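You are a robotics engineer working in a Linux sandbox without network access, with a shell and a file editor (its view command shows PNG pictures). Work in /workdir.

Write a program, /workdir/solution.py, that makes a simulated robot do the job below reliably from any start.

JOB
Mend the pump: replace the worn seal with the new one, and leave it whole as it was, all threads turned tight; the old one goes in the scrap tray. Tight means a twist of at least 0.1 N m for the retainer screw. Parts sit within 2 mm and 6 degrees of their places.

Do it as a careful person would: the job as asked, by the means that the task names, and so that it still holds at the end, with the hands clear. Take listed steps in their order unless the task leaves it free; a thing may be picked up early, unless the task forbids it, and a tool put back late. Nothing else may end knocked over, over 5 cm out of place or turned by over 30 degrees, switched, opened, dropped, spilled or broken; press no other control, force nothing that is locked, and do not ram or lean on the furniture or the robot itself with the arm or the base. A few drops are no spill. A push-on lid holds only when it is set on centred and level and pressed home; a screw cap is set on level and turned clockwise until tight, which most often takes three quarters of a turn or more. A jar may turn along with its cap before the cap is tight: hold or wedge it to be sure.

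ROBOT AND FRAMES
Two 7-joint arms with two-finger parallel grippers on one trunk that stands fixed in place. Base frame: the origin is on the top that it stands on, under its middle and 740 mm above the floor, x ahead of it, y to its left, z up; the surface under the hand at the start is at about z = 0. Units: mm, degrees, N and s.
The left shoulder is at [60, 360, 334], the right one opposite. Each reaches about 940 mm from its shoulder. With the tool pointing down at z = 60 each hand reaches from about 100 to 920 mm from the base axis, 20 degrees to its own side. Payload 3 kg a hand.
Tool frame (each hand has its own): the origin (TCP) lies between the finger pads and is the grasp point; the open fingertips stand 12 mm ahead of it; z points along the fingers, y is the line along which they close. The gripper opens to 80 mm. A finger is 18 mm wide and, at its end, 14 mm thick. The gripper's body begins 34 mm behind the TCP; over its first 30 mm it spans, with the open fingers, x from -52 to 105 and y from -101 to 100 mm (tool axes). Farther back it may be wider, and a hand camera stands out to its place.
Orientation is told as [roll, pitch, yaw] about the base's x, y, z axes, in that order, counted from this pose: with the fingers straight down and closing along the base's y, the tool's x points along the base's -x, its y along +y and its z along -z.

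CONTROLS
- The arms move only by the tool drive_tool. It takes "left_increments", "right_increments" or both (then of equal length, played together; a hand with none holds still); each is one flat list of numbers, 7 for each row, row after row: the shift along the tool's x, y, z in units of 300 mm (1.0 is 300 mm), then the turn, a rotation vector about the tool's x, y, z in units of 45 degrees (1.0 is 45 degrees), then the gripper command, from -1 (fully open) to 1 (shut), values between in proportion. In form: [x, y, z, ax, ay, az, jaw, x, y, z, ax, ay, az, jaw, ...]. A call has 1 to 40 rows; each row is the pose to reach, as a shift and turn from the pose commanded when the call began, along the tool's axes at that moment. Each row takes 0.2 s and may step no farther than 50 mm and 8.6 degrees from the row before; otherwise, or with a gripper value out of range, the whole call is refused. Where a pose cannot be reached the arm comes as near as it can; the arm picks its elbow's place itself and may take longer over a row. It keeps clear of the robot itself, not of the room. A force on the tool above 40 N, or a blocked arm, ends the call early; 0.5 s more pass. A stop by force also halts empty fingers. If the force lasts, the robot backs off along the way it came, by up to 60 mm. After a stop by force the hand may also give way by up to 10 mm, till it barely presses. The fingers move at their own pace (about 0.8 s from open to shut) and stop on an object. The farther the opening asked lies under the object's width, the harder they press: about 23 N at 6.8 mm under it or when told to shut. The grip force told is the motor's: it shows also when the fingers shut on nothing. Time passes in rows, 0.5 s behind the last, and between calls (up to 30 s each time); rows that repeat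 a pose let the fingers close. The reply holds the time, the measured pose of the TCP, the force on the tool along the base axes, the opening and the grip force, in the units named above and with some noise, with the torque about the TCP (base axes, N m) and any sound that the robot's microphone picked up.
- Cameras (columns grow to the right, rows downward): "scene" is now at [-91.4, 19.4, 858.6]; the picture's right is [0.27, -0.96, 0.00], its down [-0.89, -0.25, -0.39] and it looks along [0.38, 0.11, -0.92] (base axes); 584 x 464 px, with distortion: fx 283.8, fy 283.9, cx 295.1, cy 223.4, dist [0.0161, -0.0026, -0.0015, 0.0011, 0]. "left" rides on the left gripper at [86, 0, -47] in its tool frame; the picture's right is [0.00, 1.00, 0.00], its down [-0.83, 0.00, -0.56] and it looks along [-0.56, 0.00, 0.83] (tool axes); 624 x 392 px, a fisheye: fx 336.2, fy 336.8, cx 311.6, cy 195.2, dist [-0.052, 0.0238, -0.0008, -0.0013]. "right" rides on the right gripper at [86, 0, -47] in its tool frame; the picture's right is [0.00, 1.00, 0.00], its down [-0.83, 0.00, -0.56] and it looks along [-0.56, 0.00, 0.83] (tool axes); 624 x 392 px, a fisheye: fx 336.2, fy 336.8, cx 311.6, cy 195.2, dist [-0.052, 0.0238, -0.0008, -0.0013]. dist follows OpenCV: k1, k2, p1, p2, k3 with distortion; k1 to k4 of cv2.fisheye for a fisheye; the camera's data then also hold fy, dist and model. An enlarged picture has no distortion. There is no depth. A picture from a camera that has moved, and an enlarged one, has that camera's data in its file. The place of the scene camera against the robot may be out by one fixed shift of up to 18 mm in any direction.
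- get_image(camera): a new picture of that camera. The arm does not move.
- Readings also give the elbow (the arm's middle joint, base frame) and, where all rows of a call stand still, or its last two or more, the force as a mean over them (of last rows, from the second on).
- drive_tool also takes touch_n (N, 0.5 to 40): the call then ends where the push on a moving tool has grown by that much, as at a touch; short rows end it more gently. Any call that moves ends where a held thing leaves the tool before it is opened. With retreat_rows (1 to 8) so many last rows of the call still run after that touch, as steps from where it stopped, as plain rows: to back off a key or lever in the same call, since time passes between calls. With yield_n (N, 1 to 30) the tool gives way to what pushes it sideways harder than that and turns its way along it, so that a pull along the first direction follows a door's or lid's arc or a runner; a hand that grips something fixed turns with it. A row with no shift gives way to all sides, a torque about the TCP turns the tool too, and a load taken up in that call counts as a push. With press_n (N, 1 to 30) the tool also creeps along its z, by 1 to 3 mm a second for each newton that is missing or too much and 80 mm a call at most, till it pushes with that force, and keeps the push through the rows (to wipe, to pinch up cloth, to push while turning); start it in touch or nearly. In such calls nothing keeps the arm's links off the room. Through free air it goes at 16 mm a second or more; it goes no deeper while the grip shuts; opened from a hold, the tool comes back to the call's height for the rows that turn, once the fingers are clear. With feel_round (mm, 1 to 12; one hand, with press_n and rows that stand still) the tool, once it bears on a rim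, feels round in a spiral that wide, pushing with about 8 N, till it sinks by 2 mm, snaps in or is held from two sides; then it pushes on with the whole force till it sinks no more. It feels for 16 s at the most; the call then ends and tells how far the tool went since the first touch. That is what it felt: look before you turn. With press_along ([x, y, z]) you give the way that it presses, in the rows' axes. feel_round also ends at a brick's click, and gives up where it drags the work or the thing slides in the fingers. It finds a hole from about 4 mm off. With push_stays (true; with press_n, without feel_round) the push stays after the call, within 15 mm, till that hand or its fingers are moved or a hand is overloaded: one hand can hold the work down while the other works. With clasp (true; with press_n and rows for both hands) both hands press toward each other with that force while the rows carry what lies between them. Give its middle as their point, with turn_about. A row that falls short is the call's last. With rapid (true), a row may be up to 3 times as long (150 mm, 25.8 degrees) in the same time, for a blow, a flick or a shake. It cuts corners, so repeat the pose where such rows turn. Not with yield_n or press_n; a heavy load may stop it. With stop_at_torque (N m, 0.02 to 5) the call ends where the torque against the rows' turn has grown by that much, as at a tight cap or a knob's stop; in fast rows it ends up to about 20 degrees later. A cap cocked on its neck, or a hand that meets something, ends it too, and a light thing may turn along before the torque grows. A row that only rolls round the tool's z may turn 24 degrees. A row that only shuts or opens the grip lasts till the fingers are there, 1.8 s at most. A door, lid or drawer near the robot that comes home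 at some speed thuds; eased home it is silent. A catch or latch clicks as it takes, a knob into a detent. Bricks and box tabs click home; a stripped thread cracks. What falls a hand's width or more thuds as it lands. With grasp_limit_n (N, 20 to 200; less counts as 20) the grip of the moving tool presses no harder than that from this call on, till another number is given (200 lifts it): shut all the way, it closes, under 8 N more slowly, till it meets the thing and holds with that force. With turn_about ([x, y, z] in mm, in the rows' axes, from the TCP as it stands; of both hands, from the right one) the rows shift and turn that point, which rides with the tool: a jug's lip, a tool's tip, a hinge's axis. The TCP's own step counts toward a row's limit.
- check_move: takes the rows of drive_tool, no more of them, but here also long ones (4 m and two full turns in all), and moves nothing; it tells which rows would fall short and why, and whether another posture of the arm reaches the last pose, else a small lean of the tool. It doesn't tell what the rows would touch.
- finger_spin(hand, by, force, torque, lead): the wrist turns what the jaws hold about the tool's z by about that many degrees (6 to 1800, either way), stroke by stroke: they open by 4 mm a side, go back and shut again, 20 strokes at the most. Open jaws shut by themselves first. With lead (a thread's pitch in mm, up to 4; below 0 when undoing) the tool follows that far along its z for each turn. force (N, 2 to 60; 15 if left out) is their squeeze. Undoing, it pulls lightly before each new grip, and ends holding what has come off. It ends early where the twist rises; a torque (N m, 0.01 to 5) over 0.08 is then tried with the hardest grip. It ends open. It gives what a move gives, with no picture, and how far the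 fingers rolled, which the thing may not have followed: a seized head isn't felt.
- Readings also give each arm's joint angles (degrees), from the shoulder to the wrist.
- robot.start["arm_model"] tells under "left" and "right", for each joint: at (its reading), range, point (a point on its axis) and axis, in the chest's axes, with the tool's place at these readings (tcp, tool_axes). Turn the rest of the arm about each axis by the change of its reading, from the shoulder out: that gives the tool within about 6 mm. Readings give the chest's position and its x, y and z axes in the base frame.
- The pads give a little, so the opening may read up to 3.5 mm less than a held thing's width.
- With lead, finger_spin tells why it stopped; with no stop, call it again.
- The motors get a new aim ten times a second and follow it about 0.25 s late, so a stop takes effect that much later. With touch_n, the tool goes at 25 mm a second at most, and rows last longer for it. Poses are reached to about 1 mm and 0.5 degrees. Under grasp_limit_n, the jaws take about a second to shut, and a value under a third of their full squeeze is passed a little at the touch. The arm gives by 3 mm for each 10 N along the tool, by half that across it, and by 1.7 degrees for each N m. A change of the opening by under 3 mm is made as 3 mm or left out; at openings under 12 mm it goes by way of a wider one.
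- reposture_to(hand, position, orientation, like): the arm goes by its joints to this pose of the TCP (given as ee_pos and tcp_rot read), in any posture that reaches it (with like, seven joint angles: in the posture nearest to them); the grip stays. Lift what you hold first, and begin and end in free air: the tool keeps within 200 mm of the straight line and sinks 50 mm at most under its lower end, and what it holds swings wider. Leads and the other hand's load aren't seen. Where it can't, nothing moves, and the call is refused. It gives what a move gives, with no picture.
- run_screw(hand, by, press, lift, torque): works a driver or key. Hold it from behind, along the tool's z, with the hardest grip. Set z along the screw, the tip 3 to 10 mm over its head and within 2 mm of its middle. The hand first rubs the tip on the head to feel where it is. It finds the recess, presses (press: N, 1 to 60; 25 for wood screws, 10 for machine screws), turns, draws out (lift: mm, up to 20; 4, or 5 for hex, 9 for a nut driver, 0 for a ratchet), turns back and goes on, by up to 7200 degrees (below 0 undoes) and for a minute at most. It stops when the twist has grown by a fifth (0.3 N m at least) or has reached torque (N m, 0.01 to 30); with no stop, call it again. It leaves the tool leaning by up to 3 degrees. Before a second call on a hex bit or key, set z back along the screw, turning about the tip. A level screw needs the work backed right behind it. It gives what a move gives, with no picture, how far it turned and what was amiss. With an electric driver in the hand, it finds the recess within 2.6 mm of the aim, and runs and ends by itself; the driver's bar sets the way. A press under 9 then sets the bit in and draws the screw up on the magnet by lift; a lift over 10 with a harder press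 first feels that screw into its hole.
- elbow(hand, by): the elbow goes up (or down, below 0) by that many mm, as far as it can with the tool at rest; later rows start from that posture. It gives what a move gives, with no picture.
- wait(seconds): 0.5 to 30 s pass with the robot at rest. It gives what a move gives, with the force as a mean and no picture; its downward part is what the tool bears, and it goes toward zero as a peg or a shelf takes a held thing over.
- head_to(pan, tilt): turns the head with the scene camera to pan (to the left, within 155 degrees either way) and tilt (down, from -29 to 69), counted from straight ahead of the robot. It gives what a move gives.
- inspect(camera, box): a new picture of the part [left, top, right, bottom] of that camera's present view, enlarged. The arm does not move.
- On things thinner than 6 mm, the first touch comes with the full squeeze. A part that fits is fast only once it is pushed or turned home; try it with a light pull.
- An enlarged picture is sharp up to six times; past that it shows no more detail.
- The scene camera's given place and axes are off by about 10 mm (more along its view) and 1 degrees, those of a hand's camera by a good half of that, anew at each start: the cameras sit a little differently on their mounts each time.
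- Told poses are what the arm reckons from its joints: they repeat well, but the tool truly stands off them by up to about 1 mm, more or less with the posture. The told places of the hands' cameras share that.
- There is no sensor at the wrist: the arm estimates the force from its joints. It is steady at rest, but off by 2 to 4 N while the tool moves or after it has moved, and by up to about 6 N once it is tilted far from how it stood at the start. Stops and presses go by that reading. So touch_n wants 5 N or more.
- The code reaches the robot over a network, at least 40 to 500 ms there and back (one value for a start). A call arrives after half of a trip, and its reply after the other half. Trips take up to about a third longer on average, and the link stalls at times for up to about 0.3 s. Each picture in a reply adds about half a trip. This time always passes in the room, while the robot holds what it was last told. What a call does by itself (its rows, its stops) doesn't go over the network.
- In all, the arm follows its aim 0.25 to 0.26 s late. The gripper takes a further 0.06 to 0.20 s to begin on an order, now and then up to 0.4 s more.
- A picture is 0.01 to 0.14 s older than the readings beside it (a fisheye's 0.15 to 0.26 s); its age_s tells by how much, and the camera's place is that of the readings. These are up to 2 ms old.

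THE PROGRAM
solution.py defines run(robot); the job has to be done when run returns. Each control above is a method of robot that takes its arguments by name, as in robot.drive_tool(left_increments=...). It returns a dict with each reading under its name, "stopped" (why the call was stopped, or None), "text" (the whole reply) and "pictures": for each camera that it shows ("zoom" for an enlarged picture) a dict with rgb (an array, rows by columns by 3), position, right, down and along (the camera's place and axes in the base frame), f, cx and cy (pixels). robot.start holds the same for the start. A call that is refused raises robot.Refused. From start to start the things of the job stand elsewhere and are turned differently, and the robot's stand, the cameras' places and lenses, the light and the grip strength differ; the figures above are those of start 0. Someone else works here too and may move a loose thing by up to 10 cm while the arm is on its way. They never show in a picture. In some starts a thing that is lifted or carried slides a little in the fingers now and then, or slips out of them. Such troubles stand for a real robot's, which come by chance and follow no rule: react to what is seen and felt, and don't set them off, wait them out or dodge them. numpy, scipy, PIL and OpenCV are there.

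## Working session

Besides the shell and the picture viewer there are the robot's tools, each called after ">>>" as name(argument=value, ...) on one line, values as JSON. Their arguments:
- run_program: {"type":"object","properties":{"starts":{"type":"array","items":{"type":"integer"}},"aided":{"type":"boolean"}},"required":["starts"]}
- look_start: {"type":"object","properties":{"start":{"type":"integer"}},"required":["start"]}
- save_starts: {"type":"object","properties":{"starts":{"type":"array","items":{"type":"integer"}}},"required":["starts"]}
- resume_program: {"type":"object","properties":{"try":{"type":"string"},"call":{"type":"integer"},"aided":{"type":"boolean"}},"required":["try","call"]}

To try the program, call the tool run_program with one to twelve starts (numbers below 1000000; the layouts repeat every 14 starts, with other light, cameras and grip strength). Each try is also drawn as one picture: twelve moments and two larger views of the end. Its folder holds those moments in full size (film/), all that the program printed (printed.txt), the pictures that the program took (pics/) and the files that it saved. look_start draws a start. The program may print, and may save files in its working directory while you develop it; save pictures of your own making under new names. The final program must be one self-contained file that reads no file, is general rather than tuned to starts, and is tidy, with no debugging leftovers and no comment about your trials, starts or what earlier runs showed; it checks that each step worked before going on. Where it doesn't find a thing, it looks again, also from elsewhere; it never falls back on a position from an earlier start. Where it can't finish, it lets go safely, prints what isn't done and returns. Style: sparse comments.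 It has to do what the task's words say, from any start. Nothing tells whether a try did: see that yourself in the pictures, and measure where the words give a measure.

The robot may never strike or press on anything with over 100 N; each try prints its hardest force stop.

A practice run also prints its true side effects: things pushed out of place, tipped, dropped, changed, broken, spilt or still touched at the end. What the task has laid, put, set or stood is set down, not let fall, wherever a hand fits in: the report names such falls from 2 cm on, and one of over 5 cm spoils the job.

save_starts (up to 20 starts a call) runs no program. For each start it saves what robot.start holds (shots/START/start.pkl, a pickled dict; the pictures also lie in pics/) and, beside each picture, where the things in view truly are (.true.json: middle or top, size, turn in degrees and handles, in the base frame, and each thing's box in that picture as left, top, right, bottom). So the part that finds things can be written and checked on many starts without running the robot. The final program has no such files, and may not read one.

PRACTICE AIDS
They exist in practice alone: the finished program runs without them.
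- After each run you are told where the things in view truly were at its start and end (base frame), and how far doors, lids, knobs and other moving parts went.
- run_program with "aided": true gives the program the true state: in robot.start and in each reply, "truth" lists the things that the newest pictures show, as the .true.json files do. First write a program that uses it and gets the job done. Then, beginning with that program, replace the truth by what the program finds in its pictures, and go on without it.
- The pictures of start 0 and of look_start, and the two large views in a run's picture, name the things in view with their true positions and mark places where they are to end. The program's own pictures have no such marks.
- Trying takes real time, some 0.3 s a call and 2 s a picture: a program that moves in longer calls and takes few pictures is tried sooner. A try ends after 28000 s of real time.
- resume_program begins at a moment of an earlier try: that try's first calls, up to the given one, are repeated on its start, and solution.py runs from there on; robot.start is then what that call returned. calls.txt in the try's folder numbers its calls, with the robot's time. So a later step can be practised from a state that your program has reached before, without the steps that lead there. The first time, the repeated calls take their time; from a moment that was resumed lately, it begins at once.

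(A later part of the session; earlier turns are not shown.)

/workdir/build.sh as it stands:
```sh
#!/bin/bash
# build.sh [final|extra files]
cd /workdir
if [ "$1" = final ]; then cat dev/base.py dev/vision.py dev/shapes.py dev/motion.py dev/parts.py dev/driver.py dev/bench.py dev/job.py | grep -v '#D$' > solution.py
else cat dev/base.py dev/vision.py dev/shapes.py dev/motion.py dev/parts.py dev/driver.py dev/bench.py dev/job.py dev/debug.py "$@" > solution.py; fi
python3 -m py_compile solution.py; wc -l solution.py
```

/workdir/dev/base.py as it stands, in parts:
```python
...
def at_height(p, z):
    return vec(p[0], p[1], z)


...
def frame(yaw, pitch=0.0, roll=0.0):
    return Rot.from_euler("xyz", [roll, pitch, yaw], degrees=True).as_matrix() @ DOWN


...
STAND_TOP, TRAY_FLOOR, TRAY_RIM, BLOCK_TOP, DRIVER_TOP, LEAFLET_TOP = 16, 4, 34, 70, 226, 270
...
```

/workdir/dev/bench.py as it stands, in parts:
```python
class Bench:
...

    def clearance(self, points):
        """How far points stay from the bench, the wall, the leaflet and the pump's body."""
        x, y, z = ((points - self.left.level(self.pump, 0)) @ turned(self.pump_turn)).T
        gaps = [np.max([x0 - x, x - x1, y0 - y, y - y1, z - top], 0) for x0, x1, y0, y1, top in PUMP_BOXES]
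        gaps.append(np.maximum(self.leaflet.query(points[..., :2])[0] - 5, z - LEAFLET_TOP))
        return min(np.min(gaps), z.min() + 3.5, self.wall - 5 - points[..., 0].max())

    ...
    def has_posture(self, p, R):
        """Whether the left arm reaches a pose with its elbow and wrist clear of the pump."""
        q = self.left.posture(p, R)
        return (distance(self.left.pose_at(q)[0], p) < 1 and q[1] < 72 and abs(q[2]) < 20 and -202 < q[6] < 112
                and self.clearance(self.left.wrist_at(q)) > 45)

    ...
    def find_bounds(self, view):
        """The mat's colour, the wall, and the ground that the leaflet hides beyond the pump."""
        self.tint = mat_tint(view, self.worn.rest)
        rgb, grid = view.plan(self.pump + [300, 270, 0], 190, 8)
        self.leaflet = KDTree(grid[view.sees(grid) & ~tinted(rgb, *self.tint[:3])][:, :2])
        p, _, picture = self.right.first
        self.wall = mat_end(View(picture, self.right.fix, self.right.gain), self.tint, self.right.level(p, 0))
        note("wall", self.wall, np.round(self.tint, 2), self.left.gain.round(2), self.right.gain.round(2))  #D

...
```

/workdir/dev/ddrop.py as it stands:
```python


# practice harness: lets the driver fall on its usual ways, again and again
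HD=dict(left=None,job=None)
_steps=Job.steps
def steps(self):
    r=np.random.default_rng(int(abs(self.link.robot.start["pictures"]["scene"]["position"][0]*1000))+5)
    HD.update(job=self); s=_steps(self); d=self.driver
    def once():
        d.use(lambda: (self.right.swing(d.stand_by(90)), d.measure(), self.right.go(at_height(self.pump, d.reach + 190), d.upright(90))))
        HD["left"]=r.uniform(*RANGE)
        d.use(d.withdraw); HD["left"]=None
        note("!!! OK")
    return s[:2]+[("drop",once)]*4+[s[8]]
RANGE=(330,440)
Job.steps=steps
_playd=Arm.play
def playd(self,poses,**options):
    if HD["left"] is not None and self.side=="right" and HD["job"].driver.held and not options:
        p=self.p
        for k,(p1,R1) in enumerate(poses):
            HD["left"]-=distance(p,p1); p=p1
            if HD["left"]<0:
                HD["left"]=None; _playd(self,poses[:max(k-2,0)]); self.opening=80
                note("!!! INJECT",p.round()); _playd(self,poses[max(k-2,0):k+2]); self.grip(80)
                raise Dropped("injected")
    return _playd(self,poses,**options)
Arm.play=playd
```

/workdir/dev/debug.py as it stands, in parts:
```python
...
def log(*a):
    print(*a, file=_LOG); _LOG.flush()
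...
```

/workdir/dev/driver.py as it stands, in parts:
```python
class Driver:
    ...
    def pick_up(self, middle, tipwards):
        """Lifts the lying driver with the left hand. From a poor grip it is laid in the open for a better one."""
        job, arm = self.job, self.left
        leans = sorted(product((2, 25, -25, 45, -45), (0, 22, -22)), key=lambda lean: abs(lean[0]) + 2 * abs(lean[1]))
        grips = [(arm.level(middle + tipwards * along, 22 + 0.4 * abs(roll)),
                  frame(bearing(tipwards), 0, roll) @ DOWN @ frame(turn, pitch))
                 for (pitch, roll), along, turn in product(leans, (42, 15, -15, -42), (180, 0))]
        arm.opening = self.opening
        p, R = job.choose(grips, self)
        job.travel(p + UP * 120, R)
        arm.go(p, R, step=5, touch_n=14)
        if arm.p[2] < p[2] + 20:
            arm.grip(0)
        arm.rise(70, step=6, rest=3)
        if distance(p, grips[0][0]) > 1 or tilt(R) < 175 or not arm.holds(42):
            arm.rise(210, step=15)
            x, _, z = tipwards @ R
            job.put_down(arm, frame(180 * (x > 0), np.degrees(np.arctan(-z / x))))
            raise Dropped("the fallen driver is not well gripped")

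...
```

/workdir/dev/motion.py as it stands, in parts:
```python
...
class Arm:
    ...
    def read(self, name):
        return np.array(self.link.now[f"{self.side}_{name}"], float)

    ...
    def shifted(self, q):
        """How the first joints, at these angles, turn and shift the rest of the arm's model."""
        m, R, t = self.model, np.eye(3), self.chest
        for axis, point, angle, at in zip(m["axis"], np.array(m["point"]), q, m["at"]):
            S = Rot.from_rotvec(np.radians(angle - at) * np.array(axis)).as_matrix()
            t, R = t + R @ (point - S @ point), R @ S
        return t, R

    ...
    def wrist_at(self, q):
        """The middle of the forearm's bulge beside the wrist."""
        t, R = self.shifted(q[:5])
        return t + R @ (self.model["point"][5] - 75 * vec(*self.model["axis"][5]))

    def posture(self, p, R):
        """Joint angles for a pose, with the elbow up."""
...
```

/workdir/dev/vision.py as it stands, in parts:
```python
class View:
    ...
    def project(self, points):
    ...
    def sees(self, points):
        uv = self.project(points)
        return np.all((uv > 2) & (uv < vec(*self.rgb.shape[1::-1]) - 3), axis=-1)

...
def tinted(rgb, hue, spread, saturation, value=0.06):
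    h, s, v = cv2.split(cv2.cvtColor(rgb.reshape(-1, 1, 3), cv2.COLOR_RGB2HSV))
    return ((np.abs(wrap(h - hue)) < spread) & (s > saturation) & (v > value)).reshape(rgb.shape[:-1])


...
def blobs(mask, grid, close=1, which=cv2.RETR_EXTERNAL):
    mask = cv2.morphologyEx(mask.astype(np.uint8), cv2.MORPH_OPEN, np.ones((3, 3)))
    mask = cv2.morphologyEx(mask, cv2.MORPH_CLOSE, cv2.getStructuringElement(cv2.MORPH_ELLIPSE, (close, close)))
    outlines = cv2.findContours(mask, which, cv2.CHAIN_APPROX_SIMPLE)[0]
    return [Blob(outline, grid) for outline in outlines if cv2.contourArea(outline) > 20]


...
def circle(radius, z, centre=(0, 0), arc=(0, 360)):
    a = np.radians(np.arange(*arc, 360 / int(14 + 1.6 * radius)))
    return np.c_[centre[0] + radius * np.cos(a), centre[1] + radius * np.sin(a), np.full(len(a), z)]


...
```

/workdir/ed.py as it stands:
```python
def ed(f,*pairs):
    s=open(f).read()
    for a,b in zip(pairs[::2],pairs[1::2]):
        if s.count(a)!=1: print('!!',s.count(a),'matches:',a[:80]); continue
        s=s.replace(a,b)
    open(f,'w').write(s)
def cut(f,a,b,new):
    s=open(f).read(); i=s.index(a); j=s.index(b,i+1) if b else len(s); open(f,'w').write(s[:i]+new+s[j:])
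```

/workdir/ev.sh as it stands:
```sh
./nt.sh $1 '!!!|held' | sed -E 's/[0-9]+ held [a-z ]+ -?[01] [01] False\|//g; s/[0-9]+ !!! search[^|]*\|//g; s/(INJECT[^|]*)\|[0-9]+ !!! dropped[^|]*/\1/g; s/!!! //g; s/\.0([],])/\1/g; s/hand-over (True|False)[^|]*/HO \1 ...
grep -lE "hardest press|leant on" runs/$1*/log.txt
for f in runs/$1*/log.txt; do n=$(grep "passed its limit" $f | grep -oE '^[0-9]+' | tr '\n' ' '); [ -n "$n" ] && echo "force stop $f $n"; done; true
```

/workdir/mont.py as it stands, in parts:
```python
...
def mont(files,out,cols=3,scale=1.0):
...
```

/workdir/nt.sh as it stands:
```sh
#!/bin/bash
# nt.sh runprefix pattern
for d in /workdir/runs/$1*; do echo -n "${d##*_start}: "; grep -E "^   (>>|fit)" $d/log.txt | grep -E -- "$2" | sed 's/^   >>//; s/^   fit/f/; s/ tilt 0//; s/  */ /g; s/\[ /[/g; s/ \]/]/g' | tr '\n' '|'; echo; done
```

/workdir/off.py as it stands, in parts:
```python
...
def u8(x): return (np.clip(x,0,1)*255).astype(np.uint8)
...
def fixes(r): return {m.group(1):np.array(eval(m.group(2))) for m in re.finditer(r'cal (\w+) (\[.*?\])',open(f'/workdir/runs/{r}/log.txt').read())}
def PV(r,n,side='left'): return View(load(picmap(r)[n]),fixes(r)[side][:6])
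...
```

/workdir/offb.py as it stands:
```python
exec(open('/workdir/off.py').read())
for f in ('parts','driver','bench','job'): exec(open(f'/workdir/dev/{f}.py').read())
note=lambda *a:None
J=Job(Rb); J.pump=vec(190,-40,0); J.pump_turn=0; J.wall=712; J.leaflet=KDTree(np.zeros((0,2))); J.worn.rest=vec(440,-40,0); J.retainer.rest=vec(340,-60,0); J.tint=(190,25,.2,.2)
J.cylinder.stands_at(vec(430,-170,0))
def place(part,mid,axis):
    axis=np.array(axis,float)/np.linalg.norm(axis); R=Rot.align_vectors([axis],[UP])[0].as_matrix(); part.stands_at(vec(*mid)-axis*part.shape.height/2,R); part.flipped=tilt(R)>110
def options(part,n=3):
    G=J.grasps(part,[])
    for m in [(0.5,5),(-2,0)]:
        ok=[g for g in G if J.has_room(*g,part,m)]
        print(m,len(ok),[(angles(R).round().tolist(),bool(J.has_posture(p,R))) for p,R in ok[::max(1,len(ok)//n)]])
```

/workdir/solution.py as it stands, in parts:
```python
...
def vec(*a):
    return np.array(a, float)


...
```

View /workdir/pics/m.png

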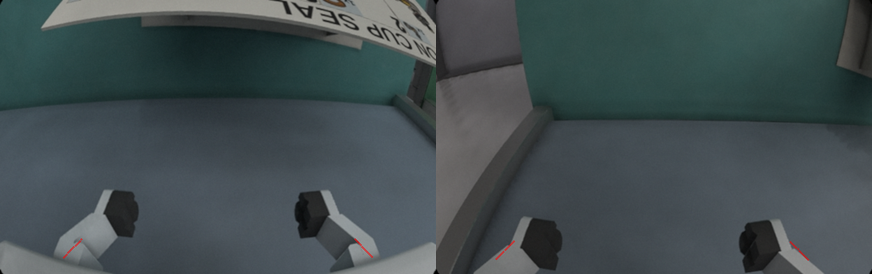

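```bash
cd /workdir && sed -i 's/np.arctan(-z \/ x)/np.arctan(z \/ x)/' dev/driver.py && sed -i 's/, self.left.gain.round(2), self.right.gain.round(2))  #D/, self.leaflet.n)  #D/' dev/bench.py && python3 - <<'E'
exec(open('offb.py').read())
ims=[]
for d in sorted(glob.glob('runs/036_*'))+['runs/041_start152']:
    r=d[5:]; n=[int(x) for x in re.findall(r'(\d+) get_image left',open(d+'/log.txt').read())][1]
    v=PV(r,n); J.pump=at_height(fixes(r)['left'][6:],0); J.worn.rest=J.pump+[250,0,0]; J.find_bounds(v); J.wall=J.pump[0]+522
    im=u8(v.rgb).copy()
    for u in v.project(np.c_[J.leaflet.data,np.zeros(J.leaflet.n)]): cv2.circle(im,u.astype(int).tolist(),1,(255,0,0),-1)
    ims.append(im[:260,:260])
    print(r[-3:],J.leaflet.n,[round(J.clearance(J.left.wrist_at(J.left.posture(J.pump+w,frame(120))))) for w in ([240,-130,30],[150,-20,20],[250,0,13])],end='; ')
mont(ims,'pics/m.png',5,0.8)
E
```

```text
126 698 [127, 76, 85]; 127 517 [127, 77, 85]; 128 523 [127, 71, 86]; 129 617 [127, 76, 85]; 130 772 [127, 77, 85]; 131 505 [127, 76, 85]; 132 809 [127, 76, 85]; 133 1015 [127, 76, 85]; 134 500 [127, 76, 85]; 135 676 [127, 77, 85]; 136 740 [127, 76, 85]; 137 904 [127, 71, 86]; 152 788 [127, 62, 88]; 
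```

View /workdir/pics/m.png

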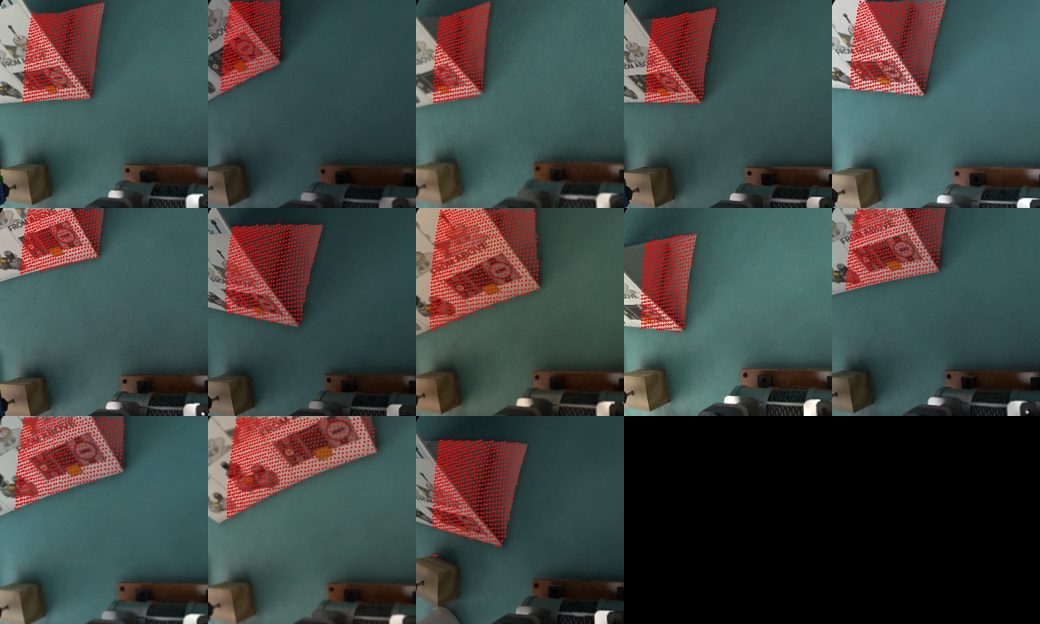

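```bash
cd /workdir && python3 - <<'E'
from ed import *
ed('dev/bench.py','''        self.leaflet = KDTree(grid[view.sees(grid) & ~tinted(rgb, *self.tint[:3])][:, :2])
''','''        covered = blobs(view.sees(grid) & ~tinted(rgb, *self.tint[:3]), grid)
        self.leaflet = KDTree(np.reshape([p[:2] for blob in covered if blob.length > 120 for p in blob.points], (-1, 2)))
''')
exec(open('offb.py').read())
r='041_start152'; n=[int(x) for x in re.findall(r'(\d+) get_image left',open('runs/'+r+'/log.txt').read())][1]
v=PV(r,n); J.pump=at_height(fixes(r)['left'][6:],0); J.worn.rest=J.pump+[250,0,0]; J.find_bounds(v); J.wall=J.pump[0]+522
w=J.left.wrist_at([54,24,-14,129,15,29,80]); print(w,J.clearance(w),J.leaflet.data[:,1].min())
w=J.left.wrist_at(J.left.posture(vec(475,12,22),frame(51,2))); print(w,J.clearance(w))
E
```

```text
[368.2  -0.8 291.8] 111.46517153989191 110.41500000000002
[364.5   6.4 231.8] 105.83666303545318
```

```bash
cd /workdir && python3 - <<'E'
from ed import *
ed('dev/motion.py','''        """The middle of the forearm's bulge beside the wrist."""
        t, R = self.shifted(q[:5])
        return t + R @ (self.model["point"][5] - 75 * vec(*self.model["axis"][5]))''','''        """The middles of the wrist and of the forearm's bulge beside it."""
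        t, R = self.shifted(q[:5])
        return [t + R @ (self.model["point"][5] - aside * vec(*self.model["axis"][5])) for aside in (0, 75)]''')
ed('dev/bench.py','''        gaps.append(np.maximum(self.leaflet.query(points[..., :2])[0] - 5, z - LEAFLET_TOP))
        return min(np.min(gaps), z.min() + 3.5,''','''        return min(np.min(gaps), z.min() + 3.5, self.leaflet_gap(points),''',
'''    def clearance(self''','''    def leaflet_gap(self, points):
        return np.maximum(self.leaflet.query(points[..., :2])[0] - 5, points[..., 2] - LEAFLET_TOP).min()

    def clearance(self''',
'''wrist clear of the pump."""
        q = self.left.posture(p, R)
''','''wrist clear of tall things."""
        q = self.left.posture(p, R)
        wrist, bulge = self.left.wrist_at(q)
''','self.clearance(self.left.wrist_at(q)) > 45','self.clearance(bulge) > 45 and self.leaflet_gap(wrist) > 55')
E
./build.sh dev/ddrop.py
```

```text
1723 solution.py
```

>>> run_program(starts=[146,140,152,142,151,147], aided=true)

```text
start 146: the program ran to its end; ended at 945 s after 390 calls; force stops 0; side effects: rs block power was dropped, not set down; picture: runs/042_start146/film.png
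truly, at the start (base frame, mm): new seal middle [250.0, -260.0, 20.0], turned -90.0 degrees; finned cylinder middle [190.0, -40.0, 134.0], turned -90.0 degrees; scrap tray top [250.0, 600.0, 4.0], turned -180.0 degrees; cup seal leaflet middle [478.0, 365.0, 133.0], turned -103.0 degrees; electric cross screwdriver middle [211.0, 390.0, 159.0], turned -90.0 degrees; way bar (green end pushed in: it drives in; red: o middle [216.0, 390.0, 108.0], slid to -5.0 (shut -5.0, open 5.0); tool block middle [210.0, 390.0, 35.0], turned -90.0 degrees
truly, at the end (base frame, mm): new seal middle [250.0, -260.0, 20.0], turned -90.0 degrees; seal retainer middle [190.0, -40.0, 139.0], turned -90.0 degrees; finned cylinder middle [475.0, -117.0, 29.0], turned -68.0 degrees; retainer screw middle [190.0, -40.0, 137.0], turned -90.0 degrees; worn seal middle [190.0, -40.0, 134.0], turned -90.0 degrees; scrap tray top [250.0, 600.0, 4.0], turned -180.0 degrees; cup seal leaflet middle [478.0, 365.0, 133.0], turned -103.0 degrees
truly, parts that move: way bar (green end pushed in: it drives in; red: o slides from -5 (shut) to 5 (open) mm: -5 at the start, -5 to -5 on the way, -5 at the end; electric cross screwdriver shaft turns from 0 (shut) to 360 (open) degrees: -0 at the start, -0 to -0 on the way, 0 at the end
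Stopped: the driver cannot be handed over. Not done: drop, put the driver back.

start 140: the program ran to its end; ended at 412 s after 187 calls; force stops 0; side effects: none; picture: runs/042_start140/film.png
truly, at the start (base frame, mm): new seal middle [250.0, -260.0, 20.0], turned -90.0 degrees; finned cylinder middle [190.0, -40.0, 134.0], turned -90.0 degrees; scrap tray top [250.0, 600.0, 4.0], turned -180.0 degrees; cup seal leaflet middle [483.0, 404.0, 133.0], turned -93.0 degrees; electric cross screwdriver middle [211.0, 390.0, 159.0], turned -90.0 degrees
truly, at the end (base frame, mm): new seal middle [250.0, -260.0, 20.0], turned -90.0 degrees; seal retainer middle [190.0, -40.0, 139.0], turned -90.0 degrees; finned cylinder middle [421.0, -171.0, 24.0], turned -98.0 degrees; retainer screw middle [190.0, -40.0, 137.0], turned -90.0 degrees; worn seal middle [190.0, -40.0, 134.0], turned -90.0 degrees; scrap tray top [250.0, 600.0, 4.0], turned -180.0 degrees; cup seal leaflet middle [483.0, 404.0, 133.0], turned -93.0 degrees
truly, parts that move: way bar (green end pushed in: it drives in; red: o slides from -5 (shut) to 5 (open) mm: -5 at the start, -5 to -4.7 on the way, -5 at the end; electric cross screwdriver shaft turns from 0 (shut) to 360 (open) degrees: -0 at the start, -0 to -0 on the way, 0 at the end
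Stopped: the driver does not stay in the hand. Not done: drop, drop, drop, drop, put the driver back.

start 152: the program ran to its end; ended at 475 s after 224 calls; force stops 0; side effects: rs block power was dropped, not set down; picture: runs/042_start152/film.png
truly, at the start (base frame, mm): new seal middle [200.0, -310.0, 20.0], turned -90.0 degrees; finned cylinder middle [140.0, -90.0, 134.0], turned -90.0 degrees; scrap tray top [200.0, 550.0, 4.0], turned -180.0 degrees; cup seal leaflet middle [404.0, 323.0, 133.0], turned -104.0 degrees; electric cross screwdriver middle [199.0, 333.0, 159.0], turned -101.0 degrees
truly, at the end (base frame, mm): new seal middle [200.0, -310.0, 20.0], turned -90.0 degrees; seal retainer middle [140.0, -90.0, 139.0], turned -90.0 degrees; finned cylinder middle [381.0, -219.0, 24.0], turned -90.0 degrees; retainer screw middle [140.0, -90.0, 137.0], turned -90.0 degrees; worn seal middle [140.0, -90.0, 134.0], turned -90.0 degrees; scrap tray top [200.0, 550.0, 4.0], turned -180.0 degrees; cup seal leaflet middle [396.0, 322.0, 133.0], turned -106.0 degrees
truly, parts that move: way bar (green end pushed in: it drives in; red: o slides from -5 (shut) to 5 (open) mm: -5 at the start, -5 to -5 on the way, -5 at the end; electric cross screwdriver shaft turns from 0 (shut) to 360 (open) degrees: -0 at the start, -0 to -0 on the way, -0 at the end
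Stopped: the driver cannot be handed over. Not done: drop, drop, drop, put the driver back.

start 142: the program ran to its end; ended at 631 s after 311 calls; force stops 0; side effects: rs block power was dropped, not set down; picture: runs/042_start142/film.png
truly, at the start (base frame, mm): new seal middle [250.0, -310.0, 20.0], turned -90.0 degrees; finned cylinder middle [190.0, -90.0, 134.0], turned -90.0 degrees; scrap tray top [250.0, 550.0, 4.0], turned -180.0 degrees; cup seal leaflet middle [473.0, 410.0, 133.0], turned -89.0 degrees; electric cross screwdriver middle [211.0, 340.0, 159.0], turned -90.0 degrees; way bar (green end pushed in: it drives in; red: o middle [216.0, 340.0, 108.0], slid to -5.0 (shut -5.0, open 5.0)
truly, at the end (base frame, mm): new seal middle [250.0, -310.0, 20.0], turned -90.0 degrees; seal retainer middle [190.0, -90.0, 139.0], turned -90.0 degrees; finned cylinder middle [430.0, -220.0, 24.0], turned -90.0 degrees; retainer screw middle [190.0, -90.0, 137.0], turned -90.0 degrees; worn seal middle [190.0, -90.0, 134.0], turned -90.0 degrees; scrap tray top [250.0, 550.0, 4.0], turned -180.0 degrees
truly, parts that move: way bar (green end pushed in: it drives in; red: o slides from -5 (shut) to 5 (open) mm: -5 at the start, -5 to -5 on the way, -5 at the end; electric cross screwdriver shaft turns from 0 (shut) to 360 (open) degrees: -0 at the start, -0 to 77.6 on the way, 77.6 at the end
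The pump is mended.

start 151: the program ran to its end; ended at 502 s after 192 calls; force stops 0; side effects: none; picture: runs/042_start151/film.png
truly, at the start (base frame, mm): new seal middle [250.0, -310.0, 20.0], turned -90.0 degrees; finned cylinder middle [190.0, -90.0, 134.0], turned -90.0 degrees; scrap tray top [250.0, 550.0, 4.0], turned -180.0 degrees; cup seal leaflet middle [522.0, 214.0, 133.0], turned -77.0 degrees; electric cross screwdriver middle [211.0, 340.0, 159.0], turned -90.0 degrees; way bar (green end pushed in: it drives in; red: o middle [216.0, 340.0, 108.0], slid to -5.0 (shut -5.0, open 5.0); electric cross screwdriver shaft middle [210.0, 340.0, 55.0], turned to -0.0 degrees (shut 0.0, open 360.0); tool block middle [210.0, 340.0, 35.0], turned -90.0 degrees
truly, at the end (base frame, mm): new seal middle [250.0, -310.0, 20.0], turned -90.0 degrees; seal retainer middle [190.0, -90.0, 139.0], turned -90.0 degrees; finned cylinder middle [430.0, -220.0, 24.0], turned -90.0 degrees; retainer screw middle [190.0, -90.0, 137.0], turned -90.0 degrees; worn seal middle [190.0, -90.0, 134.0], turned -90.0 degrees; scrap tray top [250.0, 550.0, 4.0], turned -180.0 degrees; cup seal leaflet middle [522.0, 214.0, 133.0], turned -77.0 degrees
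truly, parts that move: way bar (green end pushed in: it drives in; red: o slides from -5 (shut) to 5 (open) mm: -5 at the start, -5 to -5 on the way, -5 at the end; electric cross screwdriver shaft turns from 0 (shut) to 360 (open) degrees: -0 at the start, -0 to -0 on the way, 0 at the end
Stopped: the driver does not stay in the hand. Not done: drop, drop, drop, drop, put the driver back.

start 147: the program ran to its end; ended at 551 s after 246 calls; force stops 0; side effects: rs block power was dropped, not set down; picture: runs/042_start147/film.png
truly, at the start (base frame, mm): new seal middle [250.0, -260.0, 20.0], turned -90.0 degrees; finned cylinder middle [190.0, -40.0, 134.0], turned -90.0 degrees; scrap tray top [250.0, 600.0, 4.0], turned -180.0 degrees; cup seal leaflet middle [454.0, 336.0, 133.0], turned -80.0 degrees; electric cross screwdriver middle [211.0, 390.0, 159.0], turned -90.0 degrees; tool block middle [210.0, 390.0, 35.0], turned -90.0 degrees
truly, at the end (base frame, mm): new seal middle [250.0, -260.0, 20.0], turned -90.0 degrees; seal retainer middle [190.0, -40.0, 139.0], turned -90.0 degrees; finned cylinder middle [430.0, -170.0, 24.0], turned -91.0 degrees; retainer screw middle [190.0, -40.0, 137.0], turned -90.0 degrees; worn seal middle [190.0, -40.0, 134.0], turned -90.0 degrees; scrap tray top [250.0, 600.0, 4.0], turned -180.0 degrees; cup seal leaflet middle [454.0, 336.0, 133.0], turned -80.0 degrees
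truly, parts that move: way bar (green end pushed in: it drives in; red: o slides from -5 (shut) to 5 (open) mm: -5 at the start, -5 to 5 on the way, 5 at the end; electric cross screwdriver shaft turns from 0 (shut) to 360 (open) degrees: -0 at the start, -0 to 0.1 on the way, 0.1 at the end
Stopped: the driver does not stay in the hand. Not done: drop, drop, drop, put the driver back.
```

```bash
cd /workdir && ./ev.sh 042 | sed -E 's/dropped driver [^|]*/DD/g; s/hand-over [^(]*/HO /g; s/(green \[[^]]*\])[^|]*/\1/g'; cat > dg.sh <<'E'
for d in runs/$1*; do echo "== ${d##*start}"; python3 lg.py ${d#runs/} 78-999 electric | grep -E "^[0-9]+ l .*(touch_n: (14|8)\}|grasp_limit)" -A1 | grep -E "touch_n|grasp_limit|T:" | sed -E 's/ l [0-9.]+//; s/ F \[[^]]*\]//; s/\{[^}]*\}//; s/electric cross//' | awk '/T:/{printf "%s",$0;next} /g (61|62|79|80)\.[0-9] 0\.[0-9] $/{next} {printf "\n%s",$0}'; echo; done
E
bash dg.sh 042
```

```text
140: 78 INJECT [529. -222. 385.]|107 DD|132 DD|159 DD|183 DD|
142: 79 INJECT [548. -255. 383.]|109 green [0 28 0]|121 HO ([461, -42, 452], 0)|131 OK|136 INJECT [523. -225. 389.]|163 green [0 -36 0]|173 HO ([461, -42, 454], 0)|183 OK|188 INJECT [523. -225. 389.]|212 green [0 0 -20]|222 HO ([461, -41, 455], 0)|233 OK|238 INJECT [560. -270. 380.]|268 green [0 0 -20]|278 HO ([462, -42, 453], 0)|289 OK|
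146: 45 dropped cylinder [431.7 -170.2 143.7]|59 found cylinder [436.5 -83.6 24.9] 180 0.7 ([436, -83, 24], 180)|71 held cylinder 1 60 True|81 HO True|121 found cylinder [429.8 -169.4 26.3] 2 0.68 ([429, -169, 24], 0)|133 held cylinder 2 0 False|173 INJECT [529. -222. 386.]|195 green [0 -36 0]|204 HO ([461, -41, 453], 0)|212 OK|216 INJECT [506. -192. 388.]|245 green [0 34 0]|255 HO ([461, -41, 454], 0)|266 OK|270 INJECT [550. -254. 382.]|303 DD|324 green [0 -31 0]|334 HO ([461, -42, 455], 0)|342 OK|346 INJECT [550. -254. 382.]|372 green [0 0 0]|381 HO ([460, -41, 394], 180)|
147: 79 INJECT [530. -222. 385.]|103 green [0 0 20]|113 HO ([461, -40, 456], 1)|123 OK|129 INJECT [550. -254. 382.]|167 DD|192 DD|217 DD|242 DD|
151: 79 INJECT [523. -225. 389.]|118 DD|140 DD|162 DD|187 DD|
152: 79 INJECT [500. -199. 394.]|104 green [0 -31 0]|114 HO ([461, -42, 453], 0)|124 OK|129 INJECT [500. -199. 395.]|160 DD|178 green [0 32 0]|179 DD|197 green [0 0 0]|208 HO ([470, -60, 455], 0)|
== 140

100 [395.2,-232.5,22.1] [0.1,2,-143.1] g 48.8 45.0  T:  ([370,-248,28],126,91)
104 [443.5,-40.6,140.6] [0,2,179.9] g 48.8 44.6  T:  ([414,-39,147],89,91)
105 [444.5,-41.6,22.3] [0,2,179.9] g 48.8 44.6  STOP32 touch T:  ([415,-39,29],89,91) T:  ([416,-34,28],90,90)
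125 [446.3,-34.8,21.3] [-0.1,1.6,179.6] g 52.4 45.2 
129 [443.9,-42.2,140.8] [0,1.9,-179.9] g 52.2 44.8  T:  ([413,-41,147],90,91)
130 [444.3,-42.1,21.4] [0,1.6,-180] g 52.0 44.1  STOP32 touch T:  ([414,-41,28],90,90) T:  ([414,-41,28],91,90)
151 [444.3,-40.6,22.4] [-0.1,2,-179.9] g 53.5 44.9  T:  ([414,-40,28],91,90)
156 [444.4,-40.9,140.8] [0.1,1.8,-179.8] g 53.3 44.8  T:  ([414,-41,146],91,90)
157 [443.6,-41.9,21.7] [0.1,1.8,-179.8] g 51.8 38.3  STOP33 touch T:  ([413,-41,28],90,90)
176 [443.4,-42.1,21.8] [0.3,2.1,-179.3] g 52.4 44.9 
180 [443.9,-41.2,140.7] [0,1.8,-179.9] g 52.2 45.0  T:  ([414,-40,146],90,90)
181 [443.6,-41.1,21.9] [0,1.8,-179.9] g 51.5 41.2  STOP32 touch T:  ([414,-40,28],90,90) T:  ([414,-28,27],90,90)
== 142

107 [548.8,-101.3,23.7] [0.1,1.6,-11.4] g 41.9 32.2  T:  ([576,-106,21],-94,90) T:  ([461,-42,451],-65,0)
161 [491.7,-25.7,22.9] [0.1,1.9,57.4] g 41.9 31.9  T:  ([507,-1,21],-81,90) T:  ([461,-42,453],115,0)
210 [499.9,-68.5,23] [0.1,2,52.5] g 41.9 32.4  T:  ([462,-41,454],25,0)
266 [576.8,-120.6,23.7] [0.1,2,41.5] g 41.9 32.2  T:  ([462,-41,452],25,0)
== 146

131 [429.2,-170.5,33.9] [-1.6,1.5,-115.3] g 57.1 24.8 
142 [429.5,-169.4,34] [0.3,1.7,120.4] g 75.9 0.1 
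193 [359.5,-42.1,21.9] [0.2,1.8,172.4] g 42.0 24.8  T:  ([332,-39,21],-10,90) T:  ([461,-41,452],115,0)
243 [543.7,-50.1,22.5] [0,2,40.3] g 42.0 24.8  T:  ([566,-31,21],-42,90) T:  ([461,-41,453],-65,1)
294 [620.5,-46.3,31.8] [21.9,1.8,-54.2] g 49.0 24.5  T:  ([639,-69,21],-145,90)
300 [444.3,-40,141.6] [-0.2,2.2,179.8] g 47.6 21.2  T:  ([415,-38,130],-91,90)
301 [443.9,-40.6,37.3] [-0.2,2.2,179.9] g 47.6 21.4  STOP28 touch T:  ([415,-39,26],-90,90) T:  ([415,-31,21],2,90)
322 [444.3,-32.9,22.9] [0,2,179.7] g 42.0 24.8  T:  ([415,-32,21],24,90) T:  ([462,-43,454],115,0)
370 [561.6,-54.1,22.6] [-0.1,1.8,-89.5] g 42.0 24.9  T:  ([561,-23,21],-118,90)
386 [444,-40.7,141.2] [0,-0.4,179.8] g 42.0 24.1  T:  ([474,-41,139],-5,93)
387 [444.5,-40,37.4] [0,-0.4,179.8] g 42.0 25.5  STOP28 touch T:  ([475,-40,35],-4,93)
388 [445,-40.9,37.7] [0.1,-0.4,179.8] g 79.8 0.1  [heard: thud] T:  ([474,-41,21],-178,90)
== 147

101 [451.1,-280.3,21.1] [0,2.2,-96.6] g 41.9 39.0  T:  ([461,-40,455],-155,1)
158 [563.9,-209.6,21.5] [0.1,2,8.9] g 55.1 39.3 
164 [443.9,-39.6,140.4] [-0.1,2.1,179.8] g 55.1 39.0  T:  ([416,-39,146],-90,90)
165 [443.3,-39.7,21.7] [-0.1,2,179.8] g 55.1 38.7  STOP32 touch T:  ([415,-39,28],-90,90)
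185 [444.1,-39.5,21.7] [0,1.9,179.8] g 55.1 38.8 
189 [443.1,-40.2,140.5] [0.1,2.1,179.8] g 55.1 39.2  T:  ([414,-40,146],-90,90)
190 [443.7,-39.2,21.8] [0,2,179.9] g 55.1 38.9  STOP32 touch T:  ([415,-39,28],-90,90)
210 [444.8,-39,21.8] [0.2,2.2,-179.8] g 55.1 39.0 
214 [443.7,-39.6,140.7] [-0.1,1.9,-179.8] g 55.1 39.0  T:  ([414,-39,147],-89,90)
215 [443,-39.3,22.2] [-0.1,1.9,-179.8] g 55.1 39.0  STOP32 touch T:  ([413,-39,28],-89,90) T:  ([413,-39,28],-90,90)
235 [441.1,-39.5,21.7] [-0.1,1.5,-180] g 55.1 39.3 
239 [443.7,-39.8,140.1] [0.4,1.9,-179.9] g 55.1 38.7  T:  ([415,-40,146],-90,91)
240 [444.2,-39,21.7] [0.3,1.7,180] g 55.1 39.2  STOP32 touch T:  ([416,-39,28],-90,90)
== 151

109 [553.7,-89.7,35.1] [21.7,1.8,29] g 47.0 39.7  T:  ([579,-73,22],118,90)
115 [443.7,-89.3,139.8] [-0.1,2,180] g 45.6 34.6  T:  ([414,-87,125],89,90)
116 [444.3,-90,40.6] [-0.1,2,180] g 45.6 34.2  STOP28 touch T:  ([415,-88,25],90,90) T:  ([415,-82,21],177,90)
133 [415.6,-81.7,24.2] [0,1.7,179.8] g 41.9 40.5  T:  ([414,-82,21],160,90)
137 [444.3,-89.7,140.6] [-0.1,2.2,179.8] g 41.9 41.0  T:  ([443,-90,138],19,90)
138 [443.4,-90.1,24.4] [-0.1,2.1,179.8] g 41.9 40.5  STOP31 touch T:  ([442,-90,21],23,90) T:  ([442,-90,21],177,90)
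155 [413,-89.6,24.2] [0.2,1.9,179.9] g 41.9 41.4  T:  ([442,-90,21],-174,90)
159 [444.5,-89.7,140.4] [0,2,179.9] g 41.9 41.2  T:  ([473,-90,137],5,90)
160 [444.4,-89.8,24.3] [0,2,179.8] g 41.9 40.8  STOP31 touch T:  ([473,-90,21],60,90) T:  ([473,-90,21],177,90)
180 [419.5,-89.6,24.6] [0.2,2.1,179.5] g 41.9 40.9  T:  ([473,-90,21],143,90)
184 [443.9,-89.7,140.3] [0.1,2,-180] g 41.9 40.4  T:  ([498,-90,137],123,90)
185 [444.3,-89.4,24.5] [0,2.1,-180] g 41.9 41.2  STOP31 touch T:  ([498,-89,21],93,90) T:  ([498,-89,21],178,90)
== 152

102 [407.6,-55.4,22.3] [-0.1,2,64.3] g 41.8 39.8  T:  ([420,-30,21],-139,90) T:  ([462,-44,452],115,0)
153 [397.7,65.5,34.2] [-29.5,41.2,-143.9] g 47.7 39.5  T:  ([412,91,24],116,87)
157 [394.5,-89.3,141.2] [-0.2,44.7,-0.4] g 44.4 35.7  T:  ([363,-88,135],149,76)
158 [394.5,-89.9,38.3] [-0.3,44.7,-0.4] g 44.2 36.1  STOP28 touch T:  ([363,-89,30],141,80) T:  ([358,-87,21],180,90)
176 [388.4,-86,22.1] [0.1,1.9,-178.9] g 41.8 39.9  T:  ([358,-88,21],-136,90)
195 [398.4,-85.8,22] [0,2.2,179.6] g 42.0 40.5  T:  ([369,-87,21],-168,90)
219 [395,-90.1,140.7] [-0.3,0,179.9] g 41.8 39.4  T:  ([365,-90,121],145,88)
220 [395.3,-90.3,42.8] [-0.3,0,179.9] g 41.8 39.0  STOP27 touch T:  ([366,-90,22],144,88) T:  ([365,-90,21],178,90)
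```

```bash
cd /workdir && ls && wc -l dev/*.py && cat build.sh ed.py ev.sh nt.sh dg.sh
```

```text
__pycache__
build.sh
col.py
dev
dev_v1
dg.sh
ed.py
ev.sh
final_040.py
last.sh
lg.py
mont.py
nt.sh
off.py
offb.py
pics
pm.py
runs
shots
slides.py
solution.py
start0
t1.py
t2.py
tags.py
   102 dev/base.py
   416 dev/bench.py
    28 dev/ddrop.py
    54 dev/debug.py
   299 dev/driver.py
    34 dev/drops.py
    25 dev/e1.py
    20 dev/e10.py
    16 dev/e11.py
    18 dev/e2.py
    31 dev/e3.py
    20 dev/e4.py
    16 dev/e5.py
    43 dev/e6.py
     9 dev/e7.py
    21 dev/e8.py
     3 dev/e9.py
    54 dev/exp1.py
    23 dev/exp2.py
    31 dev/h.py
   220 dev/job.py
    98 dev/lib0.py
   202 dev/motion.py
   178 dev/motion_old.py
    60 dev/parts.py
   110 dev/shapes.py
   153 dev/t1.py
   154 dev/t2.py
    15 dev/tdrop.py
   232 dev/vision.py
   162 dev/x.py
  2847 total
#!/bin/bash
# build.sh [final|extra files]
cd /workdir
if [ "$1" = final ]; then cat dev/base.py dev/vision.py dev/shapes.py dev/motion.py dev/parts.py dev/driver.py dev/bench.py dev/job.py | grep -v '#D$' > solution.py
else cat dev/base.py dev/vision.py dev/shapes.py dev/motion.py dev/parts.py dev/driver.py dev/bench.py dev/job.py dev/debug.py "$@" > solution.py; fi
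python3 -m py_compile solution.py; wc -l solution.py
def ed(f,*pairs):
    s=open(f).read()
    for a,b in zip(pairs[::2],pairs[1::2]):
        if s.count(a)!=1: print('!!',s.count(a),'matches:',a[:80]); continue
        s=s.replace(a,b)
    open(f,'w').write(s)
def cut(f,a,b,new):
    s=open(f).read(); i=s.index(a); j=s.index(b,i+1) if b else len(s); open(f,'w').write(s[:i]+new+s[j:])
./nt.sh $1 '!!!|held' | sed -E 's/[0-9]+ held [a-z ]+ -?[01] [01] False\|//g; s/[0-9]+ !!! search[^|]*\|//g; s/(INJECT[^|]*)\|[0-9]+ !!! dropped[^|]*/\1/g; s/!!! //g; s/\.0([],])/\1/g; s/hand-over (True|False)[^|]*/HO \1/g'
grep -lE "hardest press|leant on" runs/$1*/log.txt
for f in runs/$1*/log.txt; do n=$(grep "passed its limit" $f | grep -oE '^[0-9]+' | tr '\n' ' '); [ -n "$n" ] && echo "force stop $f $n"; done; true
#!/bin/bash
# nt.sh runprefix pattern
for d in /workdir/runs/$1*; do echo -n "${d##*_start}: "; grep -E "^   (>>|fit)" $d/log.txt | grep -E -- "$2" | sed 's/^   >>//; s/^   fit/f/; s/ tilt 0//; s/  */ /g; s/\[ /[/g; s/ \]/]/g' | tr '\n' '|'; echo; done
for d in runs/$1*; do echo "== ${d##*start}"; python3 lg.py ${d#runs/} 78-999 electric | grep -E "^[0-9]+ l .*(touch_n: (14|8)\}|grasp_limit)" -A1 | grep -E "touch_n|grasp_limit|T:" | sed -E 's/ l [0-9.]+//; s/ F \[[^]]*\]//; s/\{[^}]*\}//; s/electric cross//' | awk '/T:/{printf "%s",$0;next} /g (61|62|79|80)\.[0-9] 0\.[0-9] $/{next} {printf "\n%s",$0}'; echo; done
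```

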